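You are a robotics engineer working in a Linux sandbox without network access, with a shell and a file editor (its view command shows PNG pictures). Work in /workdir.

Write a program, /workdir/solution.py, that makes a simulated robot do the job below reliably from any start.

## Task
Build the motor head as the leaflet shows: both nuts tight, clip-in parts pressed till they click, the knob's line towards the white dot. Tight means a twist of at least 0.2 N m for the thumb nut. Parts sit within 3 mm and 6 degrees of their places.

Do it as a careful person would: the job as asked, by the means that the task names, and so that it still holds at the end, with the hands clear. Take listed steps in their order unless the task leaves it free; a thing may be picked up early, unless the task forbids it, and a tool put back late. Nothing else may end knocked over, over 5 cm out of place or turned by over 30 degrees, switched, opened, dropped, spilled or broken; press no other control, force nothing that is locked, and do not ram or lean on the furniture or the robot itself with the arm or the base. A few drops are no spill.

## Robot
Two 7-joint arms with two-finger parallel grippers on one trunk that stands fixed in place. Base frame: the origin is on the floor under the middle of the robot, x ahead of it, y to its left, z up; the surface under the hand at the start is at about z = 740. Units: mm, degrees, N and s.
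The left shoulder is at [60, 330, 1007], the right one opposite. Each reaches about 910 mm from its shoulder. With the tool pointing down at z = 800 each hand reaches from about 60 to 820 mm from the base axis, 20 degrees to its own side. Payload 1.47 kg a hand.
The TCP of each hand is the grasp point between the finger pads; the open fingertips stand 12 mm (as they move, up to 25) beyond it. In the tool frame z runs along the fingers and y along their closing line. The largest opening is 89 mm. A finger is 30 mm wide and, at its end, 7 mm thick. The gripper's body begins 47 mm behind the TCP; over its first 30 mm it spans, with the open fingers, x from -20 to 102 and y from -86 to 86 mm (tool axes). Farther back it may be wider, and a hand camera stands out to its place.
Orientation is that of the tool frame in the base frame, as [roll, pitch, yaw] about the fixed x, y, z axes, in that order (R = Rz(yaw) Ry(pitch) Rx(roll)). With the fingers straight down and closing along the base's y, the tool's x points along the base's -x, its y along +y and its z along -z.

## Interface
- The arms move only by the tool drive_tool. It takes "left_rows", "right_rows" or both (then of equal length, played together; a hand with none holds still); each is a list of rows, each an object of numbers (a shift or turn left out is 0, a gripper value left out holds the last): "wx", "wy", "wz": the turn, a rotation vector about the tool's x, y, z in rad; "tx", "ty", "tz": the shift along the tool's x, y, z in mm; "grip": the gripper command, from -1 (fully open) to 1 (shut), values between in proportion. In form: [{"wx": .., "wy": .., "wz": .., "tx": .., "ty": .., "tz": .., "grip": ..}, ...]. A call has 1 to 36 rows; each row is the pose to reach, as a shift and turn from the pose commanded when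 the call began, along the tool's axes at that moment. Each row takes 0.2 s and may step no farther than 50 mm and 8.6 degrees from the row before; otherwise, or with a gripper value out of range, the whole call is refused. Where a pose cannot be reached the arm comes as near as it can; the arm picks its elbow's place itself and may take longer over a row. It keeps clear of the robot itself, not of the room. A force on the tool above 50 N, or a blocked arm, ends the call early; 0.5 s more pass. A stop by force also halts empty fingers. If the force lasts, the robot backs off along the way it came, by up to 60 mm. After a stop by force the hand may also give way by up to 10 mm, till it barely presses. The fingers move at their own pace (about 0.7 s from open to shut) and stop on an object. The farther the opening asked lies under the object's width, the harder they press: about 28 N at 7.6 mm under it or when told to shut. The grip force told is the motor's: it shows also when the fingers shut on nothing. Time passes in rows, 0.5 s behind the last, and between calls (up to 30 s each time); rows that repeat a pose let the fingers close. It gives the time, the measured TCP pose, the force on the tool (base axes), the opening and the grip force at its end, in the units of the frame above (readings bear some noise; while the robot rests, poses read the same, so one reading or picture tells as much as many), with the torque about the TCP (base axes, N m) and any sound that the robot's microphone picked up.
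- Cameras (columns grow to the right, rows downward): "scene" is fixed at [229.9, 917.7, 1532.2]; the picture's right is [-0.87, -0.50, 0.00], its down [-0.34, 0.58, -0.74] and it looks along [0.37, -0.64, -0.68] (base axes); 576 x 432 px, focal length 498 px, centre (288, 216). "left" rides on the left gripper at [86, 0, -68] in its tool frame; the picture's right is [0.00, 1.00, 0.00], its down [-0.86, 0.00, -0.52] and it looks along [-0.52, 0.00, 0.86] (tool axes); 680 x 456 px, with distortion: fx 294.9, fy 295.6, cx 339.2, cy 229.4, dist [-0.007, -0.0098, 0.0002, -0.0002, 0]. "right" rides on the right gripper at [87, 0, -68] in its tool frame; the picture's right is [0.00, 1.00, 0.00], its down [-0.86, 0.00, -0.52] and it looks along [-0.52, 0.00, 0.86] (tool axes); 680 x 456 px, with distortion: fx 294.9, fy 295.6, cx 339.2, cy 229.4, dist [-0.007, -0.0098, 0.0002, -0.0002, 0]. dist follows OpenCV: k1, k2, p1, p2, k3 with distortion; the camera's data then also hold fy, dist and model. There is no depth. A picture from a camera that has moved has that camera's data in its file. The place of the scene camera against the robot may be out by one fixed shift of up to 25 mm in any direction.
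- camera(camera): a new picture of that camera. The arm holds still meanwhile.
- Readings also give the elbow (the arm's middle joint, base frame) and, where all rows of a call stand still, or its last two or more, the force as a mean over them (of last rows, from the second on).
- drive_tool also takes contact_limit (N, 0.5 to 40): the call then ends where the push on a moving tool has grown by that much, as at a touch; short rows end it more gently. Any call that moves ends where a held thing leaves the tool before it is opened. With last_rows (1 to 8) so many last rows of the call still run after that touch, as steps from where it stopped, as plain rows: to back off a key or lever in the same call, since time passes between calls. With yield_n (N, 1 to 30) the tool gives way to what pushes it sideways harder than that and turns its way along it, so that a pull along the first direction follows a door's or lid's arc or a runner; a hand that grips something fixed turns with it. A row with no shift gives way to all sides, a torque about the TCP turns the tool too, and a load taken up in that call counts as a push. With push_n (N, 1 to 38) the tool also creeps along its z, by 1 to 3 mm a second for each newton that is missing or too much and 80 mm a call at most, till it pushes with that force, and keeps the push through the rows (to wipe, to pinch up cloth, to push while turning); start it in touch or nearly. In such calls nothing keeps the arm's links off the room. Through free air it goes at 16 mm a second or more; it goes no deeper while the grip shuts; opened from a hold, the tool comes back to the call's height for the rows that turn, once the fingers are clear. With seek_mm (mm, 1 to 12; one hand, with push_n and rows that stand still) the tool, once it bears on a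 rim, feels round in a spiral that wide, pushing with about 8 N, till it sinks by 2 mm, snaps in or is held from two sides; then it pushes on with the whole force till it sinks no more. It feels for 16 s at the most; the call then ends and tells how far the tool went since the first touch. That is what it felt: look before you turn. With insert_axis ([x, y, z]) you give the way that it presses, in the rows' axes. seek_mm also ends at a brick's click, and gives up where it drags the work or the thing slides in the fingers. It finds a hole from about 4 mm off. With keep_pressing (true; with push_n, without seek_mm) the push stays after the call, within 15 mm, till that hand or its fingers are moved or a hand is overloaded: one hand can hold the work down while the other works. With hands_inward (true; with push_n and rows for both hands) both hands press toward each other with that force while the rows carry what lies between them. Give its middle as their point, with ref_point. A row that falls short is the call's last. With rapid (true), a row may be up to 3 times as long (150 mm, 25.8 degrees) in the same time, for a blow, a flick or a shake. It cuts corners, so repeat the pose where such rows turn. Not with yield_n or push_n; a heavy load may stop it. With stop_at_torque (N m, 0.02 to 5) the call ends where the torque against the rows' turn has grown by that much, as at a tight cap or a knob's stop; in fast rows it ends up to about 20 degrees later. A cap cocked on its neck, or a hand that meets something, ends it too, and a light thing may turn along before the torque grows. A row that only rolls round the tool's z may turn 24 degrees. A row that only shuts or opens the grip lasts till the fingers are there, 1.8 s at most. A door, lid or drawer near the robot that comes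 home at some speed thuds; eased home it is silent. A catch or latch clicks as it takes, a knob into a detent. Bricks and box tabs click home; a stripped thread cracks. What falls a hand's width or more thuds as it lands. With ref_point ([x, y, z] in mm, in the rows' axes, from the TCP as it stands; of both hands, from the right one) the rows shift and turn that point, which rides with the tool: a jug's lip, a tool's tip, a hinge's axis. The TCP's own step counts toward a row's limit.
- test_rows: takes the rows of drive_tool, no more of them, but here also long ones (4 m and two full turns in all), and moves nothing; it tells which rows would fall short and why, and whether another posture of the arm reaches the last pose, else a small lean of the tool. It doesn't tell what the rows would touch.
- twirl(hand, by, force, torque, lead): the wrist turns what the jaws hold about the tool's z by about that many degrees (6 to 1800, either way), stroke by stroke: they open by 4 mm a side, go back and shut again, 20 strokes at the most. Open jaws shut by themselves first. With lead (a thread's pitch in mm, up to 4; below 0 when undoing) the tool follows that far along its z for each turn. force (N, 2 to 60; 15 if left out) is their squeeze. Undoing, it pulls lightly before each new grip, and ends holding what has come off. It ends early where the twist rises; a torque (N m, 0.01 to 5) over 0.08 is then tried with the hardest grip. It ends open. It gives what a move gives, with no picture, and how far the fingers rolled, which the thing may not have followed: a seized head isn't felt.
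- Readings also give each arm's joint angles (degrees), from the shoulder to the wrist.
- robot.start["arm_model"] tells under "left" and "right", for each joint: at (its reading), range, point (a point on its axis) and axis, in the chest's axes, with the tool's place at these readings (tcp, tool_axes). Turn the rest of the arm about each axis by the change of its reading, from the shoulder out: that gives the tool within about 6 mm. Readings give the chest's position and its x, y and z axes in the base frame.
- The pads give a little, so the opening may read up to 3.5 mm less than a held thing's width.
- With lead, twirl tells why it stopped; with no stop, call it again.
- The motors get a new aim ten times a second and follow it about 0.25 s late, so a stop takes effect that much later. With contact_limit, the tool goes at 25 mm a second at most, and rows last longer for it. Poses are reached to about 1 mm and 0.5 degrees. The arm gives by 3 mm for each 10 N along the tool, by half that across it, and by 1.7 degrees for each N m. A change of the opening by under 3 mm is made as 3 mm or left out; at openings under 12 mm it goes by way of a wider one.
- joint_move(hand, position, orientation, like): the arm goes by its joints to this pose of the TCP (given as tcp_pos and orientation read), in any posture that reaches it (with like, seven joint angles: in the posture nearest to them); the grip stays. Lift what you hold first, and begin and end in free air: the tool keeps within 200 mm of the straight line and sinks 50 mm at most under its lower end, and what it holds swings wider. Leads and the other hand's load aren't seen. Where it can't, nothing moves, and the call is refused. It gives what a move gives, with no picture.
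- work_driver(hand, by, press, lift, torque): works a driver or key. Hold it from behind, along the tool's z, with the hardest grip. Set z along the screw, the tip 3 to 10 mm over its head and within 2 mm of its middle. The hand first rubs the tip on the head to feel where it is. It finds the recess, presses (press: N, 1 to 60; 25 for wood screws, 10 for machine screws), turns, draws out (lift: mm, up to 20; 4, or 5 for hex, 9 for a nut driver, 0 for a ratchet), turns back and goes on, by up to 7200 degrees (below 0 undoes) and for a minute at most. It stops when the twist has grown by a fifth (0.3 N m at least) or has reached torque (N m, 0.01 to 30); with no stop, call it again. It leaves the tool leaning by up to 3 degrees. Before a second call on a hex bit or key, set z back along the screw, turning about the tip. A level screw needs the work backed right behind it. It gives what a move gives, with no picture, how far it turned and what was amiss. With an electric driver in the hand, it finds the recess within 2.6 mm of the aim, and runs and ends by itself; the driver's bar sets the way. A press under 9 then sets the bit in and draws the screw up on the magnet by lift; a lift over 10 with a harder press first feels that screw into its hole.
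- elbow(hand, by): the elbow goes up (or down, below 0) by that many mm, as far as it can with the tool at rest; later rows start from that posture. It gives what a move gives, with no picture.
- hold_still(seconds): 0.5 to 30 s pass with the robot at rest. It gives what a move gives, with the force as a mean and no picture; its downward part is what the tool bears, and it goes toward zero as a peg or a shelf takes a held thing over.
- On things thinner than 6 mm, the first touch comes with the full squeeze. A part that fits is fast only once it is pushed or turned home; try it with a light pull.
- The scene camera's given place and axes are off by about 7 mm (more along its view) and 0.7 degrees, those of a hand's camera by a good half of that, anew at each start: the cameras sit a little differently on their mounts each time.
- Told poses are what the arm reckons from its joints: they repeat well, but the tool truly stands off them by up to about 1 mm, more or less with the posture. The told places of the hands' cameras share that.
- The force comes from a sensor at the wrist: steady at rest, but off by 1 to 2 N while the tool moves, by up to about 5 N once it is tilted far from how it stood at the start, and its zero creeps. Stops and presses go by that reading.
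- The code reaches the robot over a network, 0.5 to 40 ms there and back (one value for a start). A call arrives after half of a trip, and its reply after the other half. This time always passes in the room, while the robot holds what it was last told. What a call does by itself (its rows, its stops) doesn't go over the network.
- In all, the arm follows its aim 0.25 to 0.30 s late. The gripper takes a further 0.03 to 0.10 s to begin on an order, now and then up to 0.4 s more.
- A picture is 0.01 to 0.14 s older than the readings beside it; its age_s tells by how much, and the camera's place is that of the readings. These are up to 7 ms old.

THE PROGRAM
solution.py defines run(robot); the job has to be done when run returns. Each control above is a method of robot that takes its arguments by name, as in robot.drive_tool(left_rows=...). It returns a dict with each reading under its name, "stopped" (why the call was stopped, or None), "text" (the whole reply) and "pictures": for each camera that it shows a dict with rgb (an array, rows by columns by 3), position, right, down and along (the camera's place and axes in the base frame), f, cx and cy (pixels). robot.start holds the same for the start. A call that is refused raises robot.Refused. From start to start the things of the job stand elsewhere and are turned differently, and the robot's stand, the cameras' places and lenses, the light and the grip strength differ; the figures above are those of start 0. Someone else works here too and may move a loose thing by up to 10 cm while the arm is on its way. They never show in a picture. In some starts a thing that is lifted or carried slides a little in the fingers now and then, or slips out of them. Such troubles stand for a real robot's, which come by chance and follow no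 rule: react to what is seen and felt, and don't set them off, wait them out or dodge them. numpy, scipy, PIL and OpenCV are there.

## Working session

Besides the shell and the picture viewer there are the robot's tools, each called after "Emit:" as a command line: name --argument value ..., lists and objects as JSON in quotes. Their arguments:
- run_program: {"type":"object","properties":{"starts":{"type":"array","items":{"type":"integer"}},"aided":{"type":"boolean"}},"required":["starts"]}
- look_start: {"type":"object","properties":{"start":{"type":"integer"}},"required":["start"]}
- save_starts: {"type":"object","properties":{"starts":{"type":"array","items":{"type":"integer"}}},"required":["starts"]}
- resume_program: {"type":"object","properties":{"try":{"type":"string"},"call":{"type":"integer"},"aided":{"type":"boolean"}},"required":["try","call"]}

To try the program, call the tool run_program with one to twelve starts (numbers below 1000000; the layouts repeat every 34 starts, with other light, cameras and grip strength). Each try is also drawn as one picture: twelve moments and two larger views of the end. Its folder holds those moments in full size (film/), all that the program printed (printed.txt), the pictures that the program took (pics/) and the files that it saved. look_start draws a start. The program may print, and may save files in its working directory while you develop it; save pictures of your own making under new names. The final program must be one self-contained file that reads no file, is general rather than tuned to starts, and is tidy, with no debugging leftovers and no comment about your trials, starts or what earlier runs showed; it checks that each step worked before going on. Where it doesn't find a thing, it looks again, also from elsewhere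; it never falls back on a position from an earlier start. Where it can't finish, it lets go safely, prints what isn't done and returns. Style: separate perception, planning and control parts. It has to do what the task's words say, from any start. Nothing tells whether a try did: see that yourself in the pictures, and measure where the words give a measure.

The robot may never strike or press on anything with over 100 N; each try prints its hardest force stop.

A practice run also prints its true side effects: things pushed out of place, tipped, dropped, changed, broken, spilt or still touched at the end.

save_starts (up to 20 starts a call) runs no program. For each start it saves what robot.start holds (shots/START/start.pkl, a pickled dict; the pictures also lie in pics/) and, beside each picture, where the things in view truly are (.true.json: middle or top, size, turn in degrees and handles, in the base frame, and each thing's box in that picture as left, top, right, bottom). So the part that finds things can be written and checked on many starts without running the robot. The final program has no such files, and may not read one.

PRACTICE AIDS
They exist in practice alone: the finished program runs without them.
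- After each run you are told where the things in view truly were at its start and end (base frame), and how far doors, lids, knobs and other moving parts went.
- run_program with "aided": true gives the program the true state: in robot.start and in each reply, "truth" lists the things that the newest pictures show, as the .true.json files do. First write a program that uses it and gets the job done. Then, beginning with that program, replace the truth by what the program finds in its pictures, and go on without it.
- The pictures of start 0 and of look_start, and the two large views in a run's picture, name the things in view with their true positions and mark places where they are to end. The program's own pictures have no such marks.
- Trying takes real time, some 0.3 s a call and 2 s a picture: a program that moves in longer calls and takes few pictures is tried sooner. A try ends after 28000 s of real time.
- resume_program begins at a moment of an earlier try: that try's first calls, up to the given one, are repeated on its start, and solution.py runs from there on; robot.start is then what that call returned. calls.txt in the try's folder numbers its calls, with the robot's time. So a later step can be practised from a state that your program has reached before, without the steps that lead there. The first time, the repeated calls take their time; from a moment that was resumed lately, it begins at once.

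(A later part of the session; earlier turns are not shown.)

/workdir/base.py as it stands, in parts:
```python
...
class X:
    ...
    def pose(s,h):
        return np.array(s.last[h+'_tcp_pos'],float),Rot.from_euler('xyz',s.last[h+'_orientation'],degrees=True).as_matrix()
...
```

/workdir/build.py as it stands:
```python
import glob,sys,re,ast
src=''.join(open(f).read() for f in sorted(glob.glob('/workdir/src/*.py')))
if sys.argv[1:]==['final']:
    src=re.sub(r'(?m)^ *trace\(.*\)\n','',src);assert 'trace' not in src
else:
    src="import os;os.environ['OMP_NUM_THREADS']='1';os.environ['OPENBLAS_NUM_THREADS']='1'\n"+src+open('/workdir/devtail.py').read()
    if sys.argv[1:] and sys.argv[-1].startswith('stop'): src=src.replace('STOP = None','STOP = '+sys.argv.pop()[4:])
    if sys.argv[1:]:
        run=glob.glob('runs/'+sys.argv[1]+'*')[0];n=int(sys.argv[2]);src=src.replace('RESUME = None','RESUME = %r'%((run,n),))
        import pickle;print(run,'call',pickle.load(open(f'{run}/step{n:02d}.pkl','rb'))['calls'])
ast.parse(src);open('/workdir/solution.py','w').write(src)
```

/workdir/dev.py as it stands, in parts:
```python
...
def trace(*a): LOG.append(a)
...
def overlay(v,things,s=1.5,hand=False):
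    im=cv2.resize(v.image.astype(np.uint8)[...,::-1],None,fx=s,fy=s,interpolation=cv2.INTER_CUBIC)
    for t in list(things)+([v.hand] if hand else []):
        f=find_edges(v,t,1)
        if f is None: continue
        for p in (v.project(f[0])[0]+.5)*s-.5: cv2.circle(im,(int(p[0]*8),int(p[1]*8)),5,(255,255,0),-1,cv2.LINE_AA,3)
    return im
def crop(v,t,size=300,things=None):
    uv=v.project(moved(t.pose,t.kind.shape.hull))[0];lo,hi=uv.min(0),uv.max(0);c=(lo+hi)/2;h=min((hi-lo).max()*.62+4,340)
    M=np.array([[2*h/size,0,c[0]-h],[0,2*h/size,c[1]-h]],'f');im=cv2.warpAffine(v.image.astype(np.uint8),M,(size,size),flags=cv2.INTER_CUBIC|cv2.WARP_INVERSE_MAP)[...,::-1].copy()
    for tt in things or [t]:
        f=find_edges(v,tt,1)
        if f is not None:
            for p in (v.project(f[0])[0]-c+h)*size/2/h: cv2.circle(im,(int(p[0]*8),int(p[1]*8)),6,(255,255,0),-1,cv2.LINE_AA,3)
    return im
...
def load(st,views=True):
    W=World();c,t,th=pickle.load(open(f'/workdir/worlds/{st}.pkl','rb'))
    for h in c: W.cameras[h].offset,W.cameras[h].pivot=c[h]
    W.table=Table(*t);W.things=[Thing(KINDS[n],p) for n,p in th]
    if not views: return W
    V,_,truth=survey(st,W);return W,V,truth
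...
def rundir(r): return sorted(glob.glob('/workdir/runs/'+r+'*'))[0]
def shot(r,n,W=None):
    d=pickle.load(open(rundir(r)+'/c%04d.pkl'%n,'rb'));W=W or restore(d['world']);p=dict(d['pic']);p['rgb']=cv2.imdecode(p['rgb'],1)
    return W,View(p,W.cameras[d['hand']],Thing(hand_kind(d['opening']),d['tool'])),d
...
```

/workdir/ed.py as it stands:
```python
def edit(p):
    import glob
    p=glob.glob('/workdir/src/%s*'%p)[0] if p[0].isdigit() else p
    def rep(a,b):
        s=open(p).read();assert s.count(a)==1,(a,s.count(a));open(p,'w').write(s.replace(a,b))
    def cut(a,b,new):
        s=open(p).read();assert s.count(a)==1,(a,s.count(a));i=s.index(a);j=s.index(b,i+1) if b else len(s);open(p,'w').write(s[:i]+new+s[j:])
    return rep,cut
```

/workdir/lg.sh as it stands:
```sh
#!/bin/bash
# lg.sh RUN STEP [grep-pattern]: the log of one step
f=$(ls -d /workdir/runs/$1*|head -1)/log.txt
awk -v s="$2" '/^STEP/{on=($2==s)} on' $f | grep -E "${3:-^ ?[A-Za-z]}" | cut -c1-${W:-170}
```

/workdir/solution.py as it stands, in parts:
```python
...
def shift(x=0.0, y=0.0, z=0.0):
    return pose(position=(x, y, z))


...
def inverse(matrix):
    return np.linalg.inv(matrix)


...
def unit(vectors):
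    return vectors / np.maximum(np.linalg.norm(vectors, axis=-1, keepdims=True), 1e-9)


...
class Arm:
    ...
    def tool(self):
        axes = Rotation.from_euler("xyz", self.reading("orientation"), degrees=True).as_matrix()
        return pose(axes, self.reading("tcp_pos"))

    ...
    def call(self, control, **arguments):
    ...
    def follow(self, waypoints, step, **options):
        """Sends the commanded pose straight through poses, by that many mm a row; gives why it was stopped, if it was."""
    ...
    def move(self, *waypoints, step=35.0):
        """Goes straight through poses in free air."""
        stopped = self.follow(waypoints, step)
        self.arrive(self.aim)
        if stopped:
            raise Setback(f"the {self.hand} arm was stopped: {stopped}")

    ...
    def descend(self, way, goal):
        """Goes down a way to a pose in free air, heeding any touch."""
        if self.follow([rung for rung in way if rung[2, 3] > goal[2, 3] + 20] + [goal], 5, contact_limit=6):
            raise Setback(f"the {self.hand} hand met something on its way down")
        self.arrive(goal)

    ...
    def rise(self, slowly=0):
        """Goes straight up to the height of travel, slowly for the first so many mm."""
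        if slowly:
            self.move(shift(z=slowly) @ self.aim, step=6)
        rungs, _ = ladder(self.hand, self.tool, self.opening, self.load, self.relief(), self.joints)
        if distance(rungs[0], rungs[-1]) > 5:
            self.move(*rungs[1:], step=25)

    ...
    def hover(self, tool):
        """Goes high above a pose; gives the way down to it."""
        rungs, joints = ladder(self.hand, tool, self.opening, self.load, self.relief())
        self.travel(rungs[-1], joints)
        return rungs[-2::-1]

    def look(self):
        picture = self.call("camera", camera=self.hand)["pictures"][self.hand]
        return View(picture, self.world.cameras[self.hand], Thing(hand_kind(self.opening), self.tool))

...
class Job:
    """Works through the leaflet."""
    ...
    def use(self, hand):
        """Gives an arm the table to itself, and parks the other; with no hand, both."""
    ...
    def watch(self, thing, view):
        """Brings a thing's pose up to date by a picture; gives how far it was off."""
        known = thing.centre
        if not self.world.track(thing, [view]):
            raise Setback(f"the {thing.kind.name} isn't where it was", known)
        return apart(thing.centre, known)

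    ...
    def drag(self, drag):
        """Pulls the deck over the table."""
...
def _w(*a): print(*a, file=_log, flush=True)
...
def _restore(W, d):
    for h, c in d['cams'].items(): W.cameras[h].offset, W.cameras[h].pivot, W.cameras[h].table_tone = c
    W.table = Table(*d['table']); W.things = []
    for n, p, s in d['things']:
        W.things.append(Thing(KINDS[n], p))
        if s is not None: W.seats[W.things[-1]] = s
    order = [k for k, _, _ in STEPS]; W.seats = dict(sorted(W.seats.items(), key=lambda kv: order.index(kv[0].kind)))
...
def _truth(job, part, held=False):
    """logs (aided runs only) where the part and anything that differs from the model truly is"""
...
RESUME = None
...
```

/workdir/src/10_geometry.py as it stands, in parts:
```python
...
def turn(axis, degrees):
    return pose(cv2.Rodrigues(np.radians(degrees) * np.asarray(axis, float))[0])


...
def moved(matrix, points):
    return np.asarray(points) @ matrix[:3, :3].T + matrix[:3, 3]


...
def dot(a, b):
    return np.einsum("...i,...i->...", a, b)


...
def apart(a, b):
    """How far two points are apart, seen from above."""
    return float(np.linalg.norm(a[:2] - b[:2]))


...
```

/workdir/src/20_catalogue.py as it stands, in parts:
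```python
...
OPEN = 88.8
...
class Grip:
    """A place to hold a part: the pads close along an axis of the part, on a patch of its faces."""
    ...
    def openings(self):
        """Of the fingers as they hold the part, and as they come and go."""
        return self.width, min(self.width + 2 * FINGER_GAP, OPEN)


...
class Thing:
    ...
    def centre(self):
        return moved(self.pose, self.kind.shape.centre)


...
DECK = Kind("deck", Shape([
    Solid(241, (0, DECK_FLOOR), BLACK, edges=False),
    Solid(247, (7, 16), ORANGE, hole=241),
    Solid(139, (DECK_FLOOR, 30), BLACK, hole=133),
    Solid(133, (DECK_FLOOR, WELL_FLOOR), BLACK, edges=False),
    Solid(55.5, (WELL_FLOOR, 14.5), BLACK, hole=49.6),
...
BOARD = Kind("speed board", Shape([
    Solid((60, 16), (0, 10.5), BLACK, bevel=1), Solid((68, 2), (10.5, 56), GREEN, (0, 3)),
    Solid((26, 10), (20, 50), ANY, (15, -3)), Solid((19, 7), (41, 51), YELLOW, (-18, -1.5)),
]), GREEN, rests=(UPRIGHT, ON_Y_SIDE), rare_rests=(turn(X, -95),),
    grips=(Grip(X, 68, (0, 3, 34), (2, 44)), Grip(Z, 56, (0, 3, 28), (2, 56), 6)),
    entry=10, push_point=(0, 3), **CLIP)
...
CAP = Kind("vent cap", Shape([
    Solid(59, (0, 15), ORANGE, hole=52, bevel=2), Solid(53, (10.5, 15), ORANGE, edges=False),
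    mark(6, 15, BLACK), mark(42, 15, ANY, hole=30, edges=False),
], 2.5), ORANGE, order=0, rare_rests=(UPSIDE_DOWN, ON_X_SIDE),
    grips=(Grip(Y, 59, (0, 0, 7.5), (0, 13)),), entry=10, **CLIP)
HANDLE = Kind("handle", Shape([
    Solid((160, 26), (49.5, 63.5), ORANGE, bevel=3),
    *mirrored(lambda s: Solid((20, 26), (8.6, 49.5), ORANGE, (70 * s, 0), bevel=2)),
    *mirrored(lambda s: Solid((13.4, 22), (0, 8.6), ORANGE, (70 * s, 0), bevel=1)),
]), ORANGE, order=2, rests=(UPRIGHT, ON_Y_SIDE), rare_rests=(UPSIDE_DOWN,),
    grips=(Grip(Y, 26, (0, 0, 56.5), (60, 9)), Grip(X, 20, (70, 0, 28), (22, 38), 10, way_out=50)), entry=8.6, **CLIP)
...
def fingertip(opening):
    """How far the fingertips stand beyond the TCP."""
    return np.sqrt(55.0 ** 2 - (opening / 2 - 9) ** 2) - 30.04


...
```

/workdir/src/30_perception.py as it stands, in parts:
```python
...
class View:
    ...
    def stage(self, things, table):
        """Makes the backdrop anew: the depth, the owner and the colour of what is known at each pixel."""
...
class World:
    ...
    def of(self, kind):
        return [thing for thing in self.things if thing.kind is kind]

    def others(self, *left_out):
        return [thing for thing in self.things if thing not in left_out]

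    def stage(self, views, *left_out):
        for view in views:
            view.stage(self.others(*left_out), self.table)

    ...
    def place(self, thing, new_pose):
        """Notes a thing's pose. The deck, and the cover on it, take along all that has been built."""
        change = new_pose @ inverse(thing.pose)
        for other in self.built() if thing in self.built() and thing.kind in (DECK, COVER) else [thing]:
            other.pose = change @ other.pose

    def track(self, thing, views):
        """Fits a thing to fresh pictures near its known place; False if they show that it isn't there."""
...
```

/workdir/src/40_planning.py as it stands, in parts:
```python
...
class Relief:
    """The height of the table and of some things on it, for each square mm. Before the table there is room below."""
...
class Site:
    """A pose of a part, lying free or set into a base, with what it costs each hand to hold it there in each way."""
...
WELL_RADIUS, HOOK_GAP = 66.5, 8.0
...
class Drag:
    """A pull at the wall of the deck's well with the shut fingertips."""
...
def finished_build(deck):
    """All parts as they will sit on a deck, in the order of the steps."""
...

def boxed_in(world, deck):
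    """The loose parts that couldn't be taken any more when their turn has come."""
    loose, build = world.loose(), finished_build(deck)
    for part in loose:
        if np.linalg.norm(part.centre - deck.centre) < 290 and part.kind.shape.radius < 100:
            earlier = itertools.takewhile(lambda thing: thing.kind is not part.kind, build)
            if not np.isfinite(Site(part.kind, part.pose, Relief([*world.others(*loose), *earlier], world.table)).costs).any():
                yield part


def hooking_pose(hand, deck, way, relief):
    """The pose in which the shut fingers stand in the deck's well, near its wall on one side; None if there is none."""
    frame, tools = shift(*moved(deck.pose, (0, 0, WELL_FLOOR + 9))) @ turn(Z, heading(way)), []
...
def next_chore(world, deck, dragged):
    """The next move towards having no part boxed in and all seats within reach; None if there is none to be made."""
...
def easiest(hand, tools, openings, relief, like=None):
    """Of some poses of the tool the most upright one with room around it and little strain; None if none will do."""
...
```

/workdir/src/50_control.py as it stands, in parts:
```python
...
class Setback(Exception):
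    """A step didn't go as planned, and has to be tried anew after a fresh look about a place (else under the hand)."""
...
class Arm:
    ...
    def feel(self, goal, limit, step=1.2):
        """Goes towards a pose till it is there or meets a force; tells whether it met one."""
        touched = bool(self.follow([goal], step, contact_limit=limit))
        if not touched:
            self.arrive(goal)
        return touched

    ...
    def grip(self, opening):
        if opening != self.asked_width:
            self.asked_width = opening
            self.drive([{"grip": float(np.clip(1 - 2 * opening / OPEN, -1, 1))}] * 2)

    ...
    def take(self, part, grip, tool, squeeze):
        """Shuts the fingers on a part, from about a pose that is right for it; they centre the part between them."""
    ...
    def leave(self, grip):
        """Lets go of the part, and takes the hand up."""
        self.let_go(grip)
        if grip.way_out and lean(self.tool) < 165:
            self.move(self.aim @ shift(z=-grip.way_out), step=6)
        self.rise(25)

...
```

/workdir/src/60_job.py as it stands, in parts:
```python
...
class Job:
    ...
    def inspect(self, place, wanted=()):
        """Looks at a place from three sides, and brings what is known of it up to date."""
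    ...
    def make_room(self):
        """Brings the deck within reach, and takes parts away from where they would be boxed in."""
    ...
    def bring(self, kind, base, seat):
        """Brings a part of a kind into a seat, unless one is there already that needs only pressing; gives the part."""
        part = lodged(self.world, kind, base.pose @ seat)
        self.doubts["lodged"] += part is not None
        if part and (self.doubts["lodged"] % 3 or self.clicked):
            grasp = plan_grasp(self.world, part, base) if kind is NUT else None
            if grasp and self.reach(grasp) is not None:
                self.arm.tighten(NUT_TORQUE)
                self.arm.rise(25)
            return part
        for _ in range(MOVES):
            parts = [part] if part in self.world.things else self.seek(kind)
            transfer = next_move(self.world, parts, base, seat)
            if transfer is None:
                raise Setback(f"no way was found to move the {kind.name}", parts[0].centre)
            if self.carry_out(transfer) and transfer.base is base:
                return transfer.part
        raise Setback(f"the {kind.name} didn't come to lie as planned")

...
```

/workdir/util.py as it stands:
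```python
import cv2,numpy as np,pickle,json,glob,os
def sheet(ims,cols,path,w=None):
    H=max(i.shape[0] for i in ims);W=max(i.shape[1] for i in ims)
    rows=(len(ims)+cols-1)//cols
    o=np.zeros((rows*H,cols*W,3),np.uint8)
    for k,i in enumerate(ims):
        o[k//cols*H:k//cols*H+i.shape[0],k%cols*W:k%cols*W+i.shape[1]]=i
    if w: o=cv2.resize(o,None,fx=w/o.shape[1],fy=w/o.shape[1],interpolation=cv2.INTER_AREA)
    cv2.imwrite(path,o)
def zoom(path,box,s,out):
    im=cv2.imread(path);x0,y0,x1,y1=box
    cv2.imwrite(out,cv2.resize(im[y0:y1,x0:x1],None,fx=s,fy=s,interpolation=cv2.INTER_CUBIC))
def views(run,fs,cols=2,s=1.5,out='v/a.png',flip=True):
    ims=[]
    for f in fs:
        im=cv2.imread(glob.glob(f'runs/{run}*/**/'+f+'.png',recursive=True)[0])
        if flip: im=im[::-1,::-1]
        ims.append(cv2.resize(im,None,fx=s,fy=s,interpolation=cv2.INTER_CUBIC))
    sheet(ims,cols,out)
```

View /workdir/v/a.png

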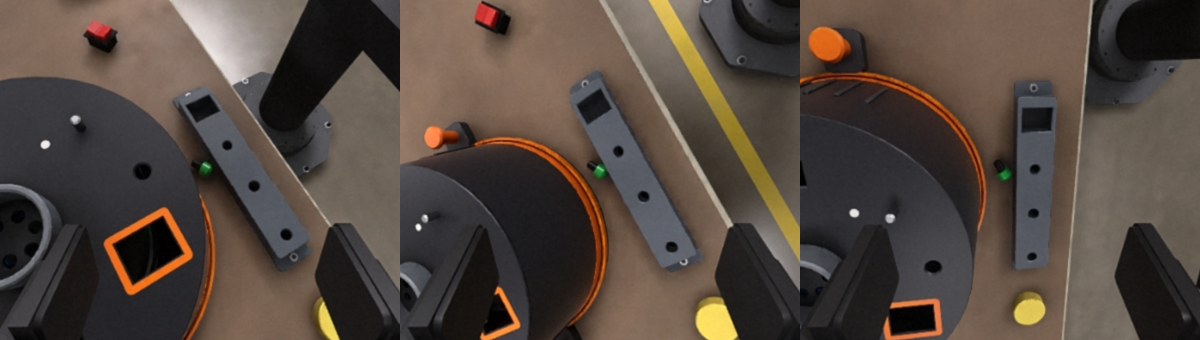

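```bash
cd /workdir && W=150 ./lg.sh 026_start51 0 'drag|track deck|TRANSFER|SETBACK|limit=12|track pilot'; grep -n "drag" runs/026_start51/log.txt | wc -l;  for s in 34 35 54 57; do W=150 ./lg.sh 026_start$s 0 'drag|PINCH|limit=12 .*w0.0'; done
```

```text
 drag [17.79  2.71  0.  ]
 track deck q4.0 s0.77 d[-0.77  1.52  0.  ] r[0.   0.   0.02] i022_deck
  #36 88s l drive 10r tx=-22.94 ty=-6.16 tz=10.58 contact_limit=12 p[714.7 241.3 792.5] F[-0.8  0.7  2.2] w0.0 STOP 
 track deck q4.8 s0.84 d[-6.17 -2.41  0.  ] r[ 0.    0.   -0.03] i023_deck
 track pilot lens q5.5 s0.84 d[-0.26  0.28  0.  ] r[ 0.    0.   -0.09] i031_pilot_lens
 drag [17.8   2.69  0.  ]
 track deck q4.1 s0.78 d[-0.97  1.14  0.  ] r[0.   0.   0.02] i032_deck
  #52 131s l drive 10r tx=-22.94 ty=-6.16 tz=10.58 contact_limit=12 p[714.6 241.3 792.6] F[-0.6  0.7  3. ] w0.0 STOP 
 track deck q4.8 s0.83 d[-5.55 -2.29 -0.  ] r[ 0.    0.   -0.05] i033_deck
 track pilot lens q5.4 s0.82 d[0.18 0.16 0.  ] r[ 0.    0.   -0.43] i042_pilot_lens
 drag [17.8   2.65  0.  ]
 track deck q4.1 s0.77 d[-1.2   1.26  0.  ] r[0.   0.   0.02] i043_deck
  #68 174s l drive 10r tx=-22.94 ty=-6.16 tz=10.58 contact_limit=12 p[715.5 241.1 792.9] F[-1.9  0.2  2.6] w0.0 STOP 
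 track deck q4.9 s0.86 d[-6.77 -2.24 -0.  ] r[ 0.    0.   -0.03] i044_deck
 track pilot lens q5.4 s0.85 d[-0.32 -0.1   0.  ] r[-0.    0.    0.21] i053_pilot_lens
 drag [17.8   2.68  0.  ]
 track deck q4.1 s0.76 d[-0.78  1.11  0.  ] r[0.   0.   0.04] i054_deck
  #84 216s l drive 10r tx=-22.94 ty=-6.16 tz=10.58 contact_limit=12 p[715.  240.8 792.5] F[-2.3  0.1  3.4] w0.0 STOP 
 track deck q4.8 s0.84 d[-5.88 -1.82  0.  ] r[ 0.    0.   -0.02] i055_deck
 track pilot lens q5.5 s0.84 d[-0.14  0.29  0.  ] r[-0.    0.   -0.65] i063_pilot_lens
TRANSFER cord post [453.44 474.32 749.44] lean 80 left tilt 50>30 w25 to deck
 track deck q4.1 s0.87 d[1.15 0.57 0.  ] r[ 0.    0.   -0.04] i066_deck
 track deck q3.3 s0.71 d[-0.64  0.62  0.  ] r[ 0.    0.   -0.06] i068_deck
  #122 297s l drive 8r tx=3.97 tz=6.88 contact_limit=12.0 p[664.2 388.1 799.5] F[-0.3 -1.   0.4] w25.4 STOP 
4
TRANSFER cord post [394.82 159.53 749.44] lean 80 right tilt 0>0 w48 PINCH to table [ 432.84 -235.    745.54]
 drag [-38.38  17.06   0.  ]
  #37 88s l drive 18r tx=-44.11 ty=-11.85 tz=20.34 contact_limit=12 p[604.5 117.7 796.7] F[-0.1 -0.9 -0.3] w0.0 STOP 
 drag [17.77  2.84  0.  ]
  #34 87s l drive 10r tx=22.03 ty=-12.71 tz=5.41 contact_limit=12 p[659.5 237.  788.9] F[-0.7  0.3  0.5] w0.0 STOP 
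TRANSFER cord post [460.83 353.8  749.44] lean 80 left tilt 0>0 w48 PINCH to table [491.08 739.19 745.54]
```

```bash
cd /workdir && for s in 35 57 51; do W=150 ./lg.sh 026_start$s 0 . | grep -A22 -m1 " drag" | grep -E "drive|track deck" | sed -n '3,6p;9,11p'; done; ./py - <<'E'
from dev import *
for st in range(34,68):
    try: W=load(st,False)
    except Exception as e: continue
    deck=W.of(DECK)[0];b=list(boxed_in(W,deck));m=next_chore(W,deck,np.zeros(3))
    if m is not None or b: print(st,deck.centre[:2],[t.kind.name for t in b],('drag %s'%m.way) if isinstance(m,Drag) else m and m.part.kind.name+(' pinch' if m.grip.patch is None else ''))
E
```

```text
  #36 85s l drive 34r tx=87.62 ty=22.29 tz=127.77 contact_limit=6 p[629.  107.5 790.1] F[ 0.1 -0.7 -0.2] w0.0  
  #37 88s l drive 18r tx=-44.11 ty=-11.85 tz=20.34 contact_limit=12 p[604.5 117.7 796.7] F[-0.1 -0.9 -0.3] w0.0 STOP 
  #38 90s l drive 4r tx=7.06 ty=1.90 tz=-3.25  p[612.3 114.5 796.8] F[-0.1 -0.4  0.4] w0.0  
  #39 91s l drive 5r tx=-7.49 ty=-1.97 tz=-18.44  p[612.8 114.6 817.5] F[-0.2 -0.5  0.4] w0.0  
 track deck q4.5 s0.75 d[14.66 -5.82 -0.  ] r[0.   0.   0.24] i023_deck
  #35 86s l drive 33r tx=60.35 ty=17.86 tz=140.01 contact_limit=6 p[699.1 239.2 790. ] F[0. 0. 0.] w0.0  
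  #36 88s l drive 10r tx=-22.94 ty=-6.16 tz=10.58 contact_limit=12 p[714.7 241.3 792.5] F[-0.8  0.7  2.2] w0.0 STOP 
  #37 90s l drive 4r tx=7.06 ty=1.89 tz=-3.25  p[706.2 240.1 789.9] F[-0.1  0.3 -0.1] w0.0  
  #38 91s l drive 5r tx=-7.86 ty=-2.11 tz=-18.27  p[706.  240.4 809.8] F[ 0.   0.2 -0.2] w0.0  
 track deck q4.8 s0.84 d[-6.17 -2.41  0.  ] r[ 0.    0.   -0.03] i023_deck
34 [605.98 180.27] ['cord post'] cord post pinch
35 [669.31  89.27] [] drag [-38.38  17.06   0.  ]
37 [644.7  215.37] ['cord post'] cord post pinch
48 [666.74 239.81] [] drag [-9.7   1.29  0.  ]
51 [656.41 230.83] ['pilot lens'] drag [17.8   2.69  0.  ]
54 [606.59 229.95] ['cord post'] drag [17.77  2.85  0.  ]
55 [676.35 142.63] [] drag [-36.74   9.82   0.  ]
57 [643.78 317.66] ['cord post'] cord post pinch
61 [655.98 128.91] [] drag [-21.06   6.2    0.  ]
62 [697.45 251.17] [] drag [-38.26   4.05   0.  ]
65 [605.43 279.88] ['pilot lens'] pilot lens
66 [672.16 136.25] [] drag [-32.94  11.71   0.  ]
```

```bash
cd /workdir && ./py build.py 026_start51 0 && cat >> solution.py <<'E'

def run(robot):
    job = Job(robot); W = job.world
    d = pickle.load(open('/workdir/%s/step%02d.pkl' % RESUME, 'rb')); _restore(W, d); _n['calls'] = d['calls']
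    job.arms['left'].call('hold_still', seconds=0.5)
    deck = W.of(DECK)[0]; drag = next_chore(W, deck, np.zeros(3))
    arm = job.use(drag.hand); hook = inverse(deck.pose) @ drag.hook
    way = arm.hover(drag.hook); job.watch(deck, arm.look()); arm.grip(0); arm.descend(way, deck.pose @ hook)
    start = arm.tool; _w('RESULT tool z', start[:3, 2], 'y', start[:3, 1]); _truth(job, deck)
    for k in range(15):
        if arm.follow([shift(*3 * unit(drag.way)) @ arm.aim], 3): break
        _w('RESULT', arm.tool[:3, 3] - start[:3, 3], arm.force)
        if k % 3 == 2: _truth(job, deck)
        if np.linalg.norm(arm.force) > 36: break
    arm.move(shift(*-12 * unit(drag.way)) @ arm.aim, step=3); arm.rise(20); _truth(job, deck)
E
```

```text
runs/026_start51 call 30
```

Emit:
resume_program --try "026_start51" --call 30 --aided true

```text
start 51: the program ran to its end; ended at 89 s after 31 calls; force stops 0; side effects: none; picture: runs/028_start51/film.png
truly, at the start (base frame, mm): head deck middle [656.0, 230.0, 818.0], turned -90.0 degrees; motor gasket middle [882.0, -181.0, 745.0], turned -174.0 degrees; built motor middle [685.0, -20.0, 796.0], turned 174.0 degrees; motor mount middle [646.0, -234.0, 747.0], turned 159.0 degrees; exhaust filter middle [711.0, -315.0, 770.0], turned 169.0 degrees; head cover middle [677.0, 656.0, 814.0], turned 24.0 degrees; air filter pad middle [478.0, 404.0, 747.0], turned -176.0 degrees; silencer block middle [834.0, -70.0, 773.0], turned -20.0 degrees; silencer block middle [647.0, -143.0, 773.0], turned -87.0 degrees; cord post middle [454.0, 471.0, 749.0], turned -87.0 degrees; cord post middle [469.0, 1.0, 749.0], turned -42.0 degrees; speed board middle [429.0, -120.0, 748.0], turned 70.0 degrees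; round capacitor middle [572.0, -81.0, 751.0], turned -62.0 degrees; square relay middle [573.0, -216.0, 751.0], turned -99.0 degrees; thumb nut middle [595.0, 458.0, 749.0], turned -179.0 degrees; thumb nut middle [459.0, 74.0, 749.0], turned 96.0 degrees
truly, at the end (base frame, mm): head deck middle [671.0, 231.0, 818.0], turned -90.0 degrees; built motor middle [685.0, -20.0, 796.0], turned 174.0 degrees; motor mount middle [646.0, -234.0, 747.0], turned 159.0 degrees; head cover middle [677.0, 656.0, 814.0], turned 24.0 degrees; air filter pad middle [478.0, 404.0, 747.0], turned -176.0 degrees; silencer block middle [834.0, -70.0, 773.0], turned -20.0 degrees; silencer block middle [647.0, -143.0, 773.0], turned -87.0 degrees; cord post middle [454.0, 471.0, 749.0], turned -87.0 degrees; cord post middle [469.0, 1.0, 749.0], turned -42.0 degrees; speed board middle [429.0, -120.0, 748.0], turned 70.0 degrees; round capacitor middle [572.0, -81.0, 751.0], turned -62.0 degrees; square relay middle [573.0, -216.0, 751.0], turned -99.0 degrees; thumb nut middle [595.0, 458.0, 749.0], turned -179.0 degrees; thumb nut middle [459.0, 74.0, 749.0], turned 96.0 degrees; red rocker middle [536.0, 2.0, 753.0], turned -147.0 degrees; pilot lens middle [514.0, 209.0, 747.0], turned -61.0 degrees
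```

```bash
cd /workdir && grep -E "RESULT|TRUE|SETBACK|Traceback" runs/028_start51/log.txt | cut -c1-160
```

```text
RESULT tool z [ 0.4   0.06 -0.91] y [-0.38  0.92 -0.11]
 TRUE deck [656. 230. 818.] in deck [0. 0. 0.] yaw 0.0 tilt 0.0 model off [-0.7  2.3 -0. ]
RESULT [ 3.1  0.3 -0.6] [0.1 0.  0.2]
RESULT [ 6.5  1.4 -0.2] [ 0.   0.  -0.1]
RESULT [8.9 1.3 0. ] [-0.5 -0.3  0.5]
 TRUE deck [656. 230. 818.] in deck [0. 0. 0.] yaw 0.0 tilt 0.0 model off [-0.7  2.3 -0. ]
RESULT [10.7  1.5  0.6] [-4.  -0.2  2.9]
RESULT [13.7  1.4  1.8] [-3.9 -0.7  3.6]
RESULT [15.5  1.2  2.5] [-7.2 -0.7  5.3]
 TRUE deck [656. 230. 818.] in deck [0. 0. 0.] yaw 0.0 tilt 0.0 model off [-0.7  2.3 -0. ]
RESULT [17.7  1.2  3. ] [-9.6 -0.3  7.7]
RESULT [20.5  1.3  3.8] [-10.2  -0.7   7.9]
RESULT [24.1  1.6  4.3] [-8.4 -0.9  8.3]
 TRUE deck [661. 230. 818.] in deck [0. 0. 0.] yaw 0.0 tilt 0.0 model off [-5.7  2.3 -0. ]
RESULT [26.1  1.8  4.7] [-11.1  -1.2   9.1]
RESULT [29.1  2.2  5.1] [-11.8  -0.6  10.2]
RESULT [32.2  2.5  5.7] [-11.6  -0.8  11.3]
 TRUE deck [665. 231. 818.] in deck [0. 0. 0.] yaw 0.0 tilt 0.0 model off [-9.7  1.3 -0. ]
RESULT [35.5  2.8  6.2] [-12.1  -1.   10.8]
RESULT [38.2  3.   6.6] [-12.4  -1.3  12. ]
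RESULT [40.6  3.2  7. ] [-14.   -1.2  12.4]
 TRUE deck [671. 231. 818.] in deck [0. 0. 0.] yaw 0.0 tilt 0.0 model off [-15.7   1.3  -0. ]
 TRUE deck [671. 231. 818.] in deck [0. 0. 0.] yaw 0.0 tilt 0.0 model off [-15.7   1.3  -0. ]
```

```bash
cd /workdir && cat > /tmp/e.py <<'E'
from ed import edit
rep,cut=edit('40')
rep("WELL_RADIUS, HOOK_GAP = 66.5, 8.0","WELL_WALL = Grip(Y, 6, (0, 67.3, 20.5))  # the centre is where the fingertips go")
rep('''    """A pull at the wall of the deck's well with the shut fingertips."""''','''    """A shift of the deck over the table, held by the wall of its well."""''')
rep('''    hook: np.ndarray  # the tool's pose in the well, a gap short of the wall''','''    take: np.ndarray''')
cut('def hooking_pose','def plan_drag','''def dragging_pose(hand, deck, way, relief):
    """The pose in which the fingers hold the wall of the deck's well, about in line with a way; None if there is none."""
    held = shift(*WELL_WALL.centre) @ turn(X, 180) @ shift(z=-fingertip(WELL_WALL.openings[1]))
    tools = [deck.pose @ turn(Z, angle) @ held @ turn(Z, roll) for angle in range(0, 360, 15) for roll in (0, 180)]
    return easiest(hand, [tool for tool in tools if abs(dot(tool[:3, 1], unit(way))) > 0.7], WELL_WALL.openings[1:], relief)


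''')
rep('''            hook = hooking_pose(hand, deck, way, relief)
            options += [(len(hit) + abs(angle) / 25, Drag(deck, hand, hook, way), hit)] if hook is not None else []''','''            take = dragging_pose(hand, deck, way, relief)
            options += [(len(hit) + abs(angle) / 25, Drag(deck, hand, take, way), hit)] if take is not None else []''')
rep,cut=edit('60')
cut('    def drag(self','    def press_home','''    def drag(self, drag):
        """Slides the deck over the table."""
        arm, deck = self.use(drag.hand), drag.deck
        grasp = inverse(deck.pose) @ drag.take
        trace("drag", drag.way)
        arm.grip(OPEN)
        way = arm.hover(drag.take)
        if self.watch(deck, arm.look()) > 8:
            raise Setback("the deck has been moved", deck.centre)
        arm.grip(WELL_WALL.openings[1])
        arm.descend(way, deck.pose @ grasp)
        arm.grip(0)
        start = arm.tool[:3, 3]
        arm.feel(shift(*drag.way + 2 * unit(drag.way)) @ arm.aim, 28, step=3)
        arm.follow([arm.tool], 3)
        gone = (arm.tool[:3, 3] - start) * (1, 1, 0)
        self.dragged = self.dragged + gone
        self.world.place(deck, shift(*gone) @ deck.pose)
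        arm.leave(WELL_WALL)
        self.inspect(deck.centre)

''')
E
./py /tmp/e.py; ./py - <<'E'
from dev import *
for st in [35,48,51,54,55,61,62,66]:
    W=load(st,False);deck=W.of(DECK)[0];dr=np.zeros(3);o=[]
    for k in range(8):
        m=next_chore(W,deck,dr)
        if m is None: break
        if isinstance(m,Drag): o.append('drag %s at %s'%(m.way[:2].round(),moved(inverse(deck.pose),m.take[:3,3])[:2].round()));W.place(deck,shift(*m.way)@deck.pose);dr=dr+m.way
        else: o.append(m.part.kind.name+(' pinch' if m.grip.patch is None else ''));m.part.pose=m.place
    print(st,o,[t.kind.name for t in boxed_in(W,deck)])
E
./py build.py 026_start51 0 stop1
```

```text
35 ['drag [-38.  17.] at [ 17. -65.]'] []
48 ['drag [-10.   1.] at [-17. -65.]'] []
51 ['drag [18.  3.] at [ 17. -65.]', 'pilot lens pinch', 'drag [-18.   2.] at [ 17. -65.]'] []
54 ['drag [18.  3.] at [ 48. -48.]'] []
55 ['drag [-37.  10.] at [ 34. -58.]'] []
61 ['drag [-21.   6.] at [ -0. -67.]'] []
62 ['drag [-38.   4.] at [  0. -67.]'] []
66 ['drag [-33.  12.] at [ 17. -65.]'] []
runs/026_start51 call 30
```

```bash
cd /workdir && cat > /tmp/e.py <<'E'
from ed import edit
rep,cut=edit('40')
cut('def boxed_in','def dragging_pose','''def boxed_in(world, deck):
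    """The loose parts that couldn't be taken any more when their turn has come, or only just."""
    loose = world.loose()
    for part in loose:
        if apart(part.centre, deck.centre) < 280 and part.kind.shape.radius < 100:
            nearer = Thing(DECK, shift(*4 * unit((part.centre - deck.centre) * (1, 1, 0))) @ deck.pose)
            earlier = itertools.takewhile(lambda thing: thing.kind is not part.kind, finished_build(nearer))
            if not np.isfinite(Site(part.kind, part.pose, Relief([*world.others(*loose), *earlier], world.table)).costs).any():
                yield part


''')
rep,cut=edit('60')
rep('''            if transfer is None:
                raise''','''            if transfer is None:
                self.make_room()
                raise''')
E
./py /tmp/e.py; ./py build.py 026_start51 0 stop1
```

```text
runs/026_start51 call 30
```

Emit:
resume_program --try "026_start51" --call 30 --aided true

```text
start 51: the program ran to its end; ended at 284 s after 110 calls; force stops 0; side effects: none; picture: runs/029_start51/film.png
truly, at the start (base frame, mm): head deck middle [656.0, 230.0, 818.0], turned -90.0 degrees; motor gasket middle [882.0, -181.0, 745.0], turned -174.0 degrees; built motor middle [685.0, -20.0, 796.0], turned 174.0 degrees; motor mount middle [646.0, -234.0, 747.0], turned 159.0 degrees; exhaust filter middle [711.0, -315.0, 770.0], turned 169.0 degrees; head cover middle [677.0, 656.0, 814.0], turned 24.0 degrees; air filter pad middle [478.0, 404.0, 747.0], turned -176.0 degrees; silencer block middle [834.0, -70.0, 773.0], turned -20.0 degrees; silencer block middle [647.0, -143.0, 773.0], turned -87.0 degrees; cord post middle [454.0, 471.0, 749.0], turned -87.0 degrees; cord post middle [469.0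, 1.0, 749.0], turned -42.0 degrees; speed board middle [429.0, -120.0, 748.0], turned 70.0 degrees; round capacitor middle [572.0, -81.0, 751.0], turned -62.0 degrees; square relay middle [573.0, -216.0, 751.0], turned -99.0 degrees; thumb nut middle [595.0, 458.0, 749.0], turned -179.0 degrees; thumb nut middle [459.0, 74.0, 749.0], turned 96.0 degrees
truly, at the end (base frame, mm): head deck middle [653.0, 228.0, 818.0], turned -92.0 degrees; motor gasket middle [882.0, -181.0, 745.0], turned -174.0 degrees; built motor middle [685.0, -20.0, 796.0], turned 174.0 degrees; motor mount middle [646.0, -234.0, 747.0], turned 159.0 degrees; exhaust filter middle [711.0, -315.0, 770.0], turned 169.0 degrees; head cover middle [677.0, 656.0, 814.0], turned 24.0 degrees; air filter pad middle [478.0, 404.0, 747.0], turned -176.0 degrees; silencer block middle [834.0, -70.0, 773.0], turned -20.0 degrees; silencer block middle [647.0, -143.0, 773.0], turned -87.0 degrees; cord post middle [658.0, 372.0, 765.0], turned 58.0 degrees; cord post middle [469.0, 1.0, 749.0], turned -42.0 degrees; speed board middle [429.0, -120.0, 748.0], turned 70.0 degrees; round capacitor middle [572.0, -81.0, 751.0], turned -62.0 degrees; square relay middle [573.0, -216.0, 751.0], turned -99.0 degrees; thumb nut middle [595.0, 458.0, 749.0], turned -179.0 degrees; thumb nut middle [459.0, 74.0, 749.0], turned 96.0 degrees
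```

```bash
cd /workdir && W=150 ./lg.sh 029 0 'drag|track deck|TRANSFER|SETBACK|limit=28|track pilot|grip=1.0|refind|known|set down|TRUE|DIFF'; tail -3 runs/029*/log.txt
```

```text
 drag [17.79  2.71  0.  ]
 track deck q4.4 s0.78 d[ 0.36 -0.24  0.  ] r[0.   0.   0.02] i001_deck
  #38 68s l drive 2r grip=1.00  p[609.2 182.9 785.1] F[ 1.5  2.3 -0.2] w5.1  
  #39 70s l drive 8r tx=11.86 ty=-16.11 contact_limit=28 p[624.8 182.  784.5] F[-7.9 -0.8  3. ] w5.1  
 track deck q4.8 s0.84 d[-0.45 -0.01  0.  ] r[ 0.    0.   -0.52] i002_deck
 track pilot lens q5.5 s0.87 d[-0.15  0.6   0.  ] r[-0.   -0.    0.12] i010_pilot_lens
TRANSFER pilot lens [514.17 209.67 747.  ] lean 90 left tilt 0>0 w25 PINCH to table [535.   508.85 747.  ]
 track pilot lens q4.9 s0.84 d[ 1.26 -1.05  0.  ] r[-0.   -0.   -0.54] i011_pilot_lens
 track pilot lens q5.3 s0.67 d[-0.9   0.03  0.  ] r[-0.    0.   -0.58] i012_pilot_lens
  #59 113s l drive 2r grip=1.00  p[523.4 209.9 767.7] F[-0.1  0.1 -0.4] w23.8  
 set down -0.8
 track deck q4.1 s0.88 d[-0.44 -0.62  0.  ] r[ 0.    0.   -0.11] i013_deck
 track pilot lens q5.4 s0.91 d[0.19 0.32 0.  ] r[-0.    0.   -0.53] i020_pilot_lens
 refind pilot lens q5.4 s0.92 [535.19 520.33 747.  ] lean 90 i021_refind
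 known 5171.66 0.92 5185.71
 drag [-15.36   2.25   0.  ]
 track deck q4.4 s0.79 d[-0.49 -1.41  0.  ] r[ 0.    0.   -0.02] i022_deck
  #80 167s l drive 2r grip=1.00  p[606.3 211.8 785.7] F[2.3 0.7 0.2] w4.7  
  #81 169s l drive 7r tx=-6.76 ty=16.17 contact_limit=28 p[588.9 213.2 785.7] F[ 4.4 -0.3 -0.1] w4.7  
 track deck q4.8 s0.82 d[ 0.07  0.65 -0.  ] r[ 0.    0.   -0.67] i023_deck
TRANSFER cord post [452.83 474.69 749.44] lean 80 left tilt 50>30 w25 to deck
  #104 217s l drive 2r grip=1.00  p[452.1 501.9 770.1] F[ 0.4 -1.2 -0.1] w25.4  
 track deck q4.1 s0.86 d[ 1.51  0.82 -0.  ] r[ 0.    0.   -0.28] i034_deck
 track deck q3.3 s0.71 d[-0.76  0.52  0.  ] r[ 0.    0.   -0.09] i036_deck
  #126 258s l drive 2r grip=1.00  p[658.4 386.5 950.1] F[ 0.2 -1.  -0.8] w0.0  
 TRUE cord post [658. 372. 765.] in deck [-144.1   -0.     2.5] yaw 150.0 tilt 0.0 model off [ 0.2  2.8 -0.5]
 TRUE cord post [658. 372. 765.] in deck [-144.1   -0.     2.5] yaw 150.0 tilt 0.0 model off [ 0.2  2.8 -0.5]
STEP 1 stop call 139
END sim 284 cpu 46
```

```bash
cd /workdir; grep -c . runs/026*/log.txt; grep -B9 "SETBACK.*lies badly" runs/026_start{34,51}/log.txt -h | grep -v "camera\|drive\|joint" | cut -c1-175;  grep -B9 "SETBACK.*didn't close" runs/026_start35/log.txt | cut -c1-160; grep -B9 "SETBACK.*met something" runs/026_start57/log.txt | cut -c1-160; W=150 ./lg.sh 026_start57 19 | grep -v "track cover" | head -20
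```

```text
runs/026_start34/log.txt:1332
runs/026_start35/log.txt:1052
runs/026_start42/log.txt:956
runs/026_start51/log.txt:1244
runs/026_start54/log.txt:1409
runs/026_start57/log.txt:1572
 hand exhaust filter q5.3 s0.85 d[-0.22  0.04 -0.18] r[ 0.18 -0.2  -0.01]; q5.3 s0.85 d[-0.24  0.03 -0.19] r[ 0.32 -0.22 -0.02]; i073_hand
 hold exhaust filter change 0.10 s0.85 q5.3 dw0.0
 HELD exhaust filter true-model in tool [-1.1 -1.6  0.4] tilt 1/0 yaw -90.0/-90.4
 track deck q3.7 s0.56 d[0.05 0.02 0.  ] r[0.   0.   0.12] i074_deck
 hand exhaust filter q5.4 s0.88 d[-0.12  0.22 -0.09] r[0.08 0.12 0.02]; q5.4 s0.88 d[-0.1   0.24 -0.08] r[ 0.15  0.15 -0.  ]; i075_hand
 hold exhaust filter change 0.16 s0.88 q5.4 dw0.0
 HELD exhaust filter true-model in tool [-0.  -1.3 -0.9] tilt 1/0 yaw -90.0/-90.3
SETBACK the exhaust filter lies badly in the fingers call 399
--
 hand gasket q5.5 s0.58 d[0.02 0.42 0.01] r[-0.14 -1.36 -0.  ]; q5.5 s0.60 d[-0.04  0.75 -0.03] r[-0.24 -2.39 -0.01]; i088_hand
 hold gasket change 0.42 s0.58 q5.5 dw0.0
 HELD gasket true-model in tool [-0.4  1.2  0.3] tilt 0/0 yaw 56.0/90.1
 track deck q4.3 s0.69 d[ 0.02 -0.55  0.  ] r[0.   0.   0.03] i089_deck
 hand gasket q5.9 s0.60 d[0.08 0.31 0.07] r[-0.16 -0.54 -0.01]; q5.8 s0.56 d[0.15 0.5  0.13] r[-0.25 -0.64 -0.01]; i090_hand
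 hold gasket change 0.31 s0.60 q5.9 dw0.0
 HELD gasket true-model in tool [-0.6  0.2 -0. ] tilt 1/0 yaw 56.0/89.9
SETBACK the gasket lies badly in the fingers call 481
--
 hand gasket q5.5 s0.56 d[0.13 0.18 0.12] r[ 0.1  -2.68  0.01]; q5.5 s0.58 d[0.19 0.08 0.18] r[ 0.13 -3.21  0.01]; i128_hand
 hold gasket change 0.65 s0.56 q5.5 dw0.0
 HELD gasket true-model in tool [ 1.  -1.5  0.2] tilt 0/0 yaw 44.0/-149.9
 track deck q3.7 s0.47 d[0.02 0.42 0.  ] r[ 0.    0.   -0.03] i129_deck
 hand gasket q5.6 s0.51 d[ 0.25 -0.04  0.23] r[ 0.05 -0.8   0.  ]; q5.6 s0.50 d[ 0.28 -0.12  0.26] r[ 0.1  -0.78  0.01]; i130_hand
 hold gasket change 0.28 s0.51 q5.6 dw0.0
 HELD gasket true-model in tool [ 1.4 -1.2  0.5] tilt 2/0 yaw 44.0/-149.8
SETBACK the gasket lies badly in the fingers call 596
  #139 296s r drive 25r tx=30.50 ty=-1.12 tz=111.41 wz=-0.00 contact_limit=6 p[ 647.8 -260.3  820.9] F[ 0.2  0.2 -0.1] w89.0  
  #140 camera
 track speed board q4.5 s0.57 d[-0.38 -0.1   0.  ] r[0.   0.   0.05] i046_speed_board
  #141 297s r drive 2r grip=-0.76  p[ 647.9 -260.4  820.9] F[0.  0.1 0. ] w78.1  
  #142 298s r drive 2r tx=-0.68 ty=1.15 tz=-0.22  p[ 647.4 -261.8  822. ] F[-0.1  0.  -0.2] w78.1  
  #143 301s r drive 12r tx=13.46 tz=50.22 contact_limit=5 p[ 647.7 -261.2  770.2] F[ 0.1 -0.3  0.5] w78.1  
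  #144 302s r drive 5r tx=1.04 tz=3.86 contact_limit=5 p[ 648.4 -261.4  767.6] F[ 1.1 -0.2  2.6] w78.4  
  #145 304s r drive 2r grip=1.00  p[ 648.  -262.6  766.9] F[-0.8 -2.   3.6] w0.0  
  #146 306s r drive 2r grip=-0.76  p[ 647.5 -262.7  766.6] F[-0.1  0.2 -0.2] w78.4  
SETBACK the fingers didn't close on the speed board call 146
  #971 camera
 track vent cap q4.9 s0.87 d[-1.22  0.9   0.  ] r[0. 0. 0.] i180_vent_cap
  #972 2155s l drive 29r tx=-1.13 ty=1.01 tz=131.97 contact_limit=6 p[446.1 719.4 802.9] F[-0.3  1.1  0.9] w89.0  
  #973 camera
 track vent cap q4.4 s0.89 d[-0.27 -0.57  0.  ] r[ 0.  0. -0.] i181_vent_cap
  #974 2156s l drive 2r grip=-0.55  p[446.1 719.4 802.9] F[-0.4  1.2  0.9] w68.8  
  #975 2157s l drive 2r tx=0.50 ty=0.38  p[446.1 719.4 802.9] F[-0.3  1.1  0.8] w68.8  
  #976 2159s l drive 9r tz=36.00 contact_limit=5 p[447.6 719.5 770.6] F[0.3 0.4 5.4] w69.4  
  #977 2161s l drive 8r tx=0.24 ty=2.13 tz=7.58 wx=-0.01 contact_limit=5 p[447.8 719.4 771. ] F[-1.   0.9  2.7] w69.1 STOP 
SETBACK the hand met something on its way to the vent cap call 977
STEP 19 handle call 1031 sim 2248 cpu 192
 plan handle 26.88
TRANSFER handle [ 563.8  -110.92  753.  ] lean 90 right tilt 30>60 w20 to table [540.  40. 740.]
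 track handle q5.0 s0.84 d[-1.08  0.59  0.  ] r[0.   0.   0.04] i190_handle
 track handle q4.8 s0.42 d[-0.5  -0.04  0.  ] r[ 0.    0.   -0.32] i191_handle
SETBACK the handle isn't where it was call 1037
 track handle q5.0 s0.77 d[-0.35 -0.02  0.  ] r[0.   0.   0.09] i192_handle
 plan handle 26.87
TRANSFER handle [ 562.37 -110.35  753.  ] lean 90 right tilt 30>60 w20 to table [540.  40. 740.]
 track handle q5.1 s0.84 d[ 0.32 -0.08  0.  ] r[-0.   0.  -0.1] i193_handle
 track handle q4.7 s0.38 d[-0.36  0.16  0.  ] r[ 0.   0.  -0.3] i194_handle
SETBACK the handle isn't where it was call 1051
 track handle q5.2 s0.81 d[0.03 0.   0.  ] r[ 0.    0.   -0.04] i195_handle
 plan handle 26.88
TRANSFER handle [ 562.73 -110.43  753.  ] lean 90 right tilt 30>60 w20 to table [540.  40. 740.]
 track handle q4.9 s0.78 d[-0.17  0.16  0.  ] r[0.   0.   0.04] i196_handle
 track handle q4.8 s0.42 d[-0.37  0.2   0.  ] r[ 0.    0.   -0.18] i197_handle
SETBACK the handle isn't where it was call 1065
 track handle q4.7 s0.71 d[-0.18 -0.21  0.  ] r[0.   0.   0.12] i199_handle
 plan handle 26.86
```

```bash
cd /workdir && cat > /tmp/g1.py <<'E'
from dev import *
import re
ims=[]
for r,n,k in [('026_start57',971,CAP),('026_start57',973,CAP),('026_start35',138,BOARD),('026_start35',140,BOARD),('026_start57',1037,HANDLE)]:
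    W,v,d=shot(r,n);t=W.of(k)[0];W.track(t,[v]);W.stage([v]);ims.append(crop(v,t,380) if k is not CAP else cv2.resize(overlay(v,W.things,1)[38:418,150:530],(380,380)))
    print(t.centre,t.pose[2,:3])
L=open(rundir('026_start35')+'/log.txt').read().split('call 146\n')[1];ns=[int(n) for n in re.findall(r'#(\d+) camera',L)][:5]
W,v,d=shot('026_start35',ns[4]);t=W.of(BOARD)[0];W.stage([v]);ims.append(crop(v,t,380));print(t.centre,t.pose[2,:3]);print([l for l in L.split('\n')[:50] if 'board' in l or 'grip=1' in l])
cv2.imwrite('v/a.png',np.vstack([np.hstack(ims[:3]),np.hstack(ims[3:])]))
E
./py /tmp/g1.py;  W=150 ./lg.sh 026_start57 18 "TRANS|vent cap|limit=5" | head -14
```

```text
[445.92 719.41 747.5 ] [0. 0. 1.]
[445.65 718.84 747.5 ] [0. 0. 1.]
[ 629.43 -260.11  748.  ] [0. 1. 0.]
[ 629.05 -260.21  748.  ] [0. 1. 0.]
[ 562.72 -110.33  753.  ] [0. 1. 0.]
[ 638.36 -180.55  748.  ] [-0.  1.  0.]
[' DIFF speed board [ 638. -181.  748.] in deck [-270.1   43.2  -20. ] yaw -7.0 tilt 90.0 model off [ -8.9 -79.2  -0. ]', ' track speed board q-3.6 s0.14 d[ 0.58 12.48  0.  ] r[ 0.    0.   -0.12] i052_speed_board', ' plan speed board 35.81', 'TRANSFER speed board [ 637.45 -179.94  748.  ] lean 90 left tilt 30>30 w68 to table [554.   615.75 748.  ]', ' track speed board q5.0 s0.81 d[ 0.91 -0.61  0.  ] r[ 0.    0.   -0.09] i061_speed_board', ' track speed board q5.8 s0.88 d[-0.45  0.04  0.  ] r[ 0.   -0.   -0.05] i062_speed_board', '  #171 351s l drive 2r grip=1.00  p[ 652.9 -181.3  767.1] F[-0.1 -0.7  0.4] w67.8  ']
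STEP 18 vent cap call 968 sim 2142 cpu 185
TRANSFER vent cap [447.13 718.52 747.5 ] lean 0 left tilt 0>0 w59 to cover
 track vent cap q4.9 s0.87 d[-1.22  0.9   0.  ] r[0. 0. 0.] i180_vent_cap
 track vent cap q4.4 s0.89 d[-0.27 -0.57  0.  ] r[ 0.  0. -0.] i181_vent_cap
  #976 2159s l drive 9r tz=36.00 contact_limit=5 p[447.6 719.5 770.6] F[0.3 0.4 5.4] w69.4  
  #977 2161s l drive 8r tx=0.24 ty=2.13 tz=7.58 wx=-0.01 contact_limit=5 p[447.8 719.4 771. ] F[-1.   0.9  2.7] w69.1 STOP 
SETBACK the hand met something on its way to the vent cap call 977
 DIFF vent cap [503. 709. 747.] in deck [-392.  -140.    -0.5] yaw -155.0 tilt 0.0 model off [-57.4   9.8   0.5]
 track vent cap q1.9 s0.40 d[42.63 -0.93  0.  ] r[ 0.    0.   11.46] i183_vent_cap
TRANSFER vent cap [502.72 709.5  747.5 ] lean 0 left tilt 0>0 w59 to cover
 track vent cap q5.5 s0.89 d[ 0.72 -0.56  0.  ] r[0. 0. 0.] i184_vent_cap
 track vent cap q6.0 s0.93 d[0.18 0.1  0.  ] r[0.   0.   0.01] i185_vent_cap
  #995 2194s l drive 9r tz=36.00 contact_limit=5 p[503.6 709.  766.7] F[-0.1  1.3  0.8] w68.8  
  #996 2196s l drive 5r tz=4.00 contact_limit=5 p[503.4 708.9 763.2] F[-0.5  1.2  0.6] w68.8  
```

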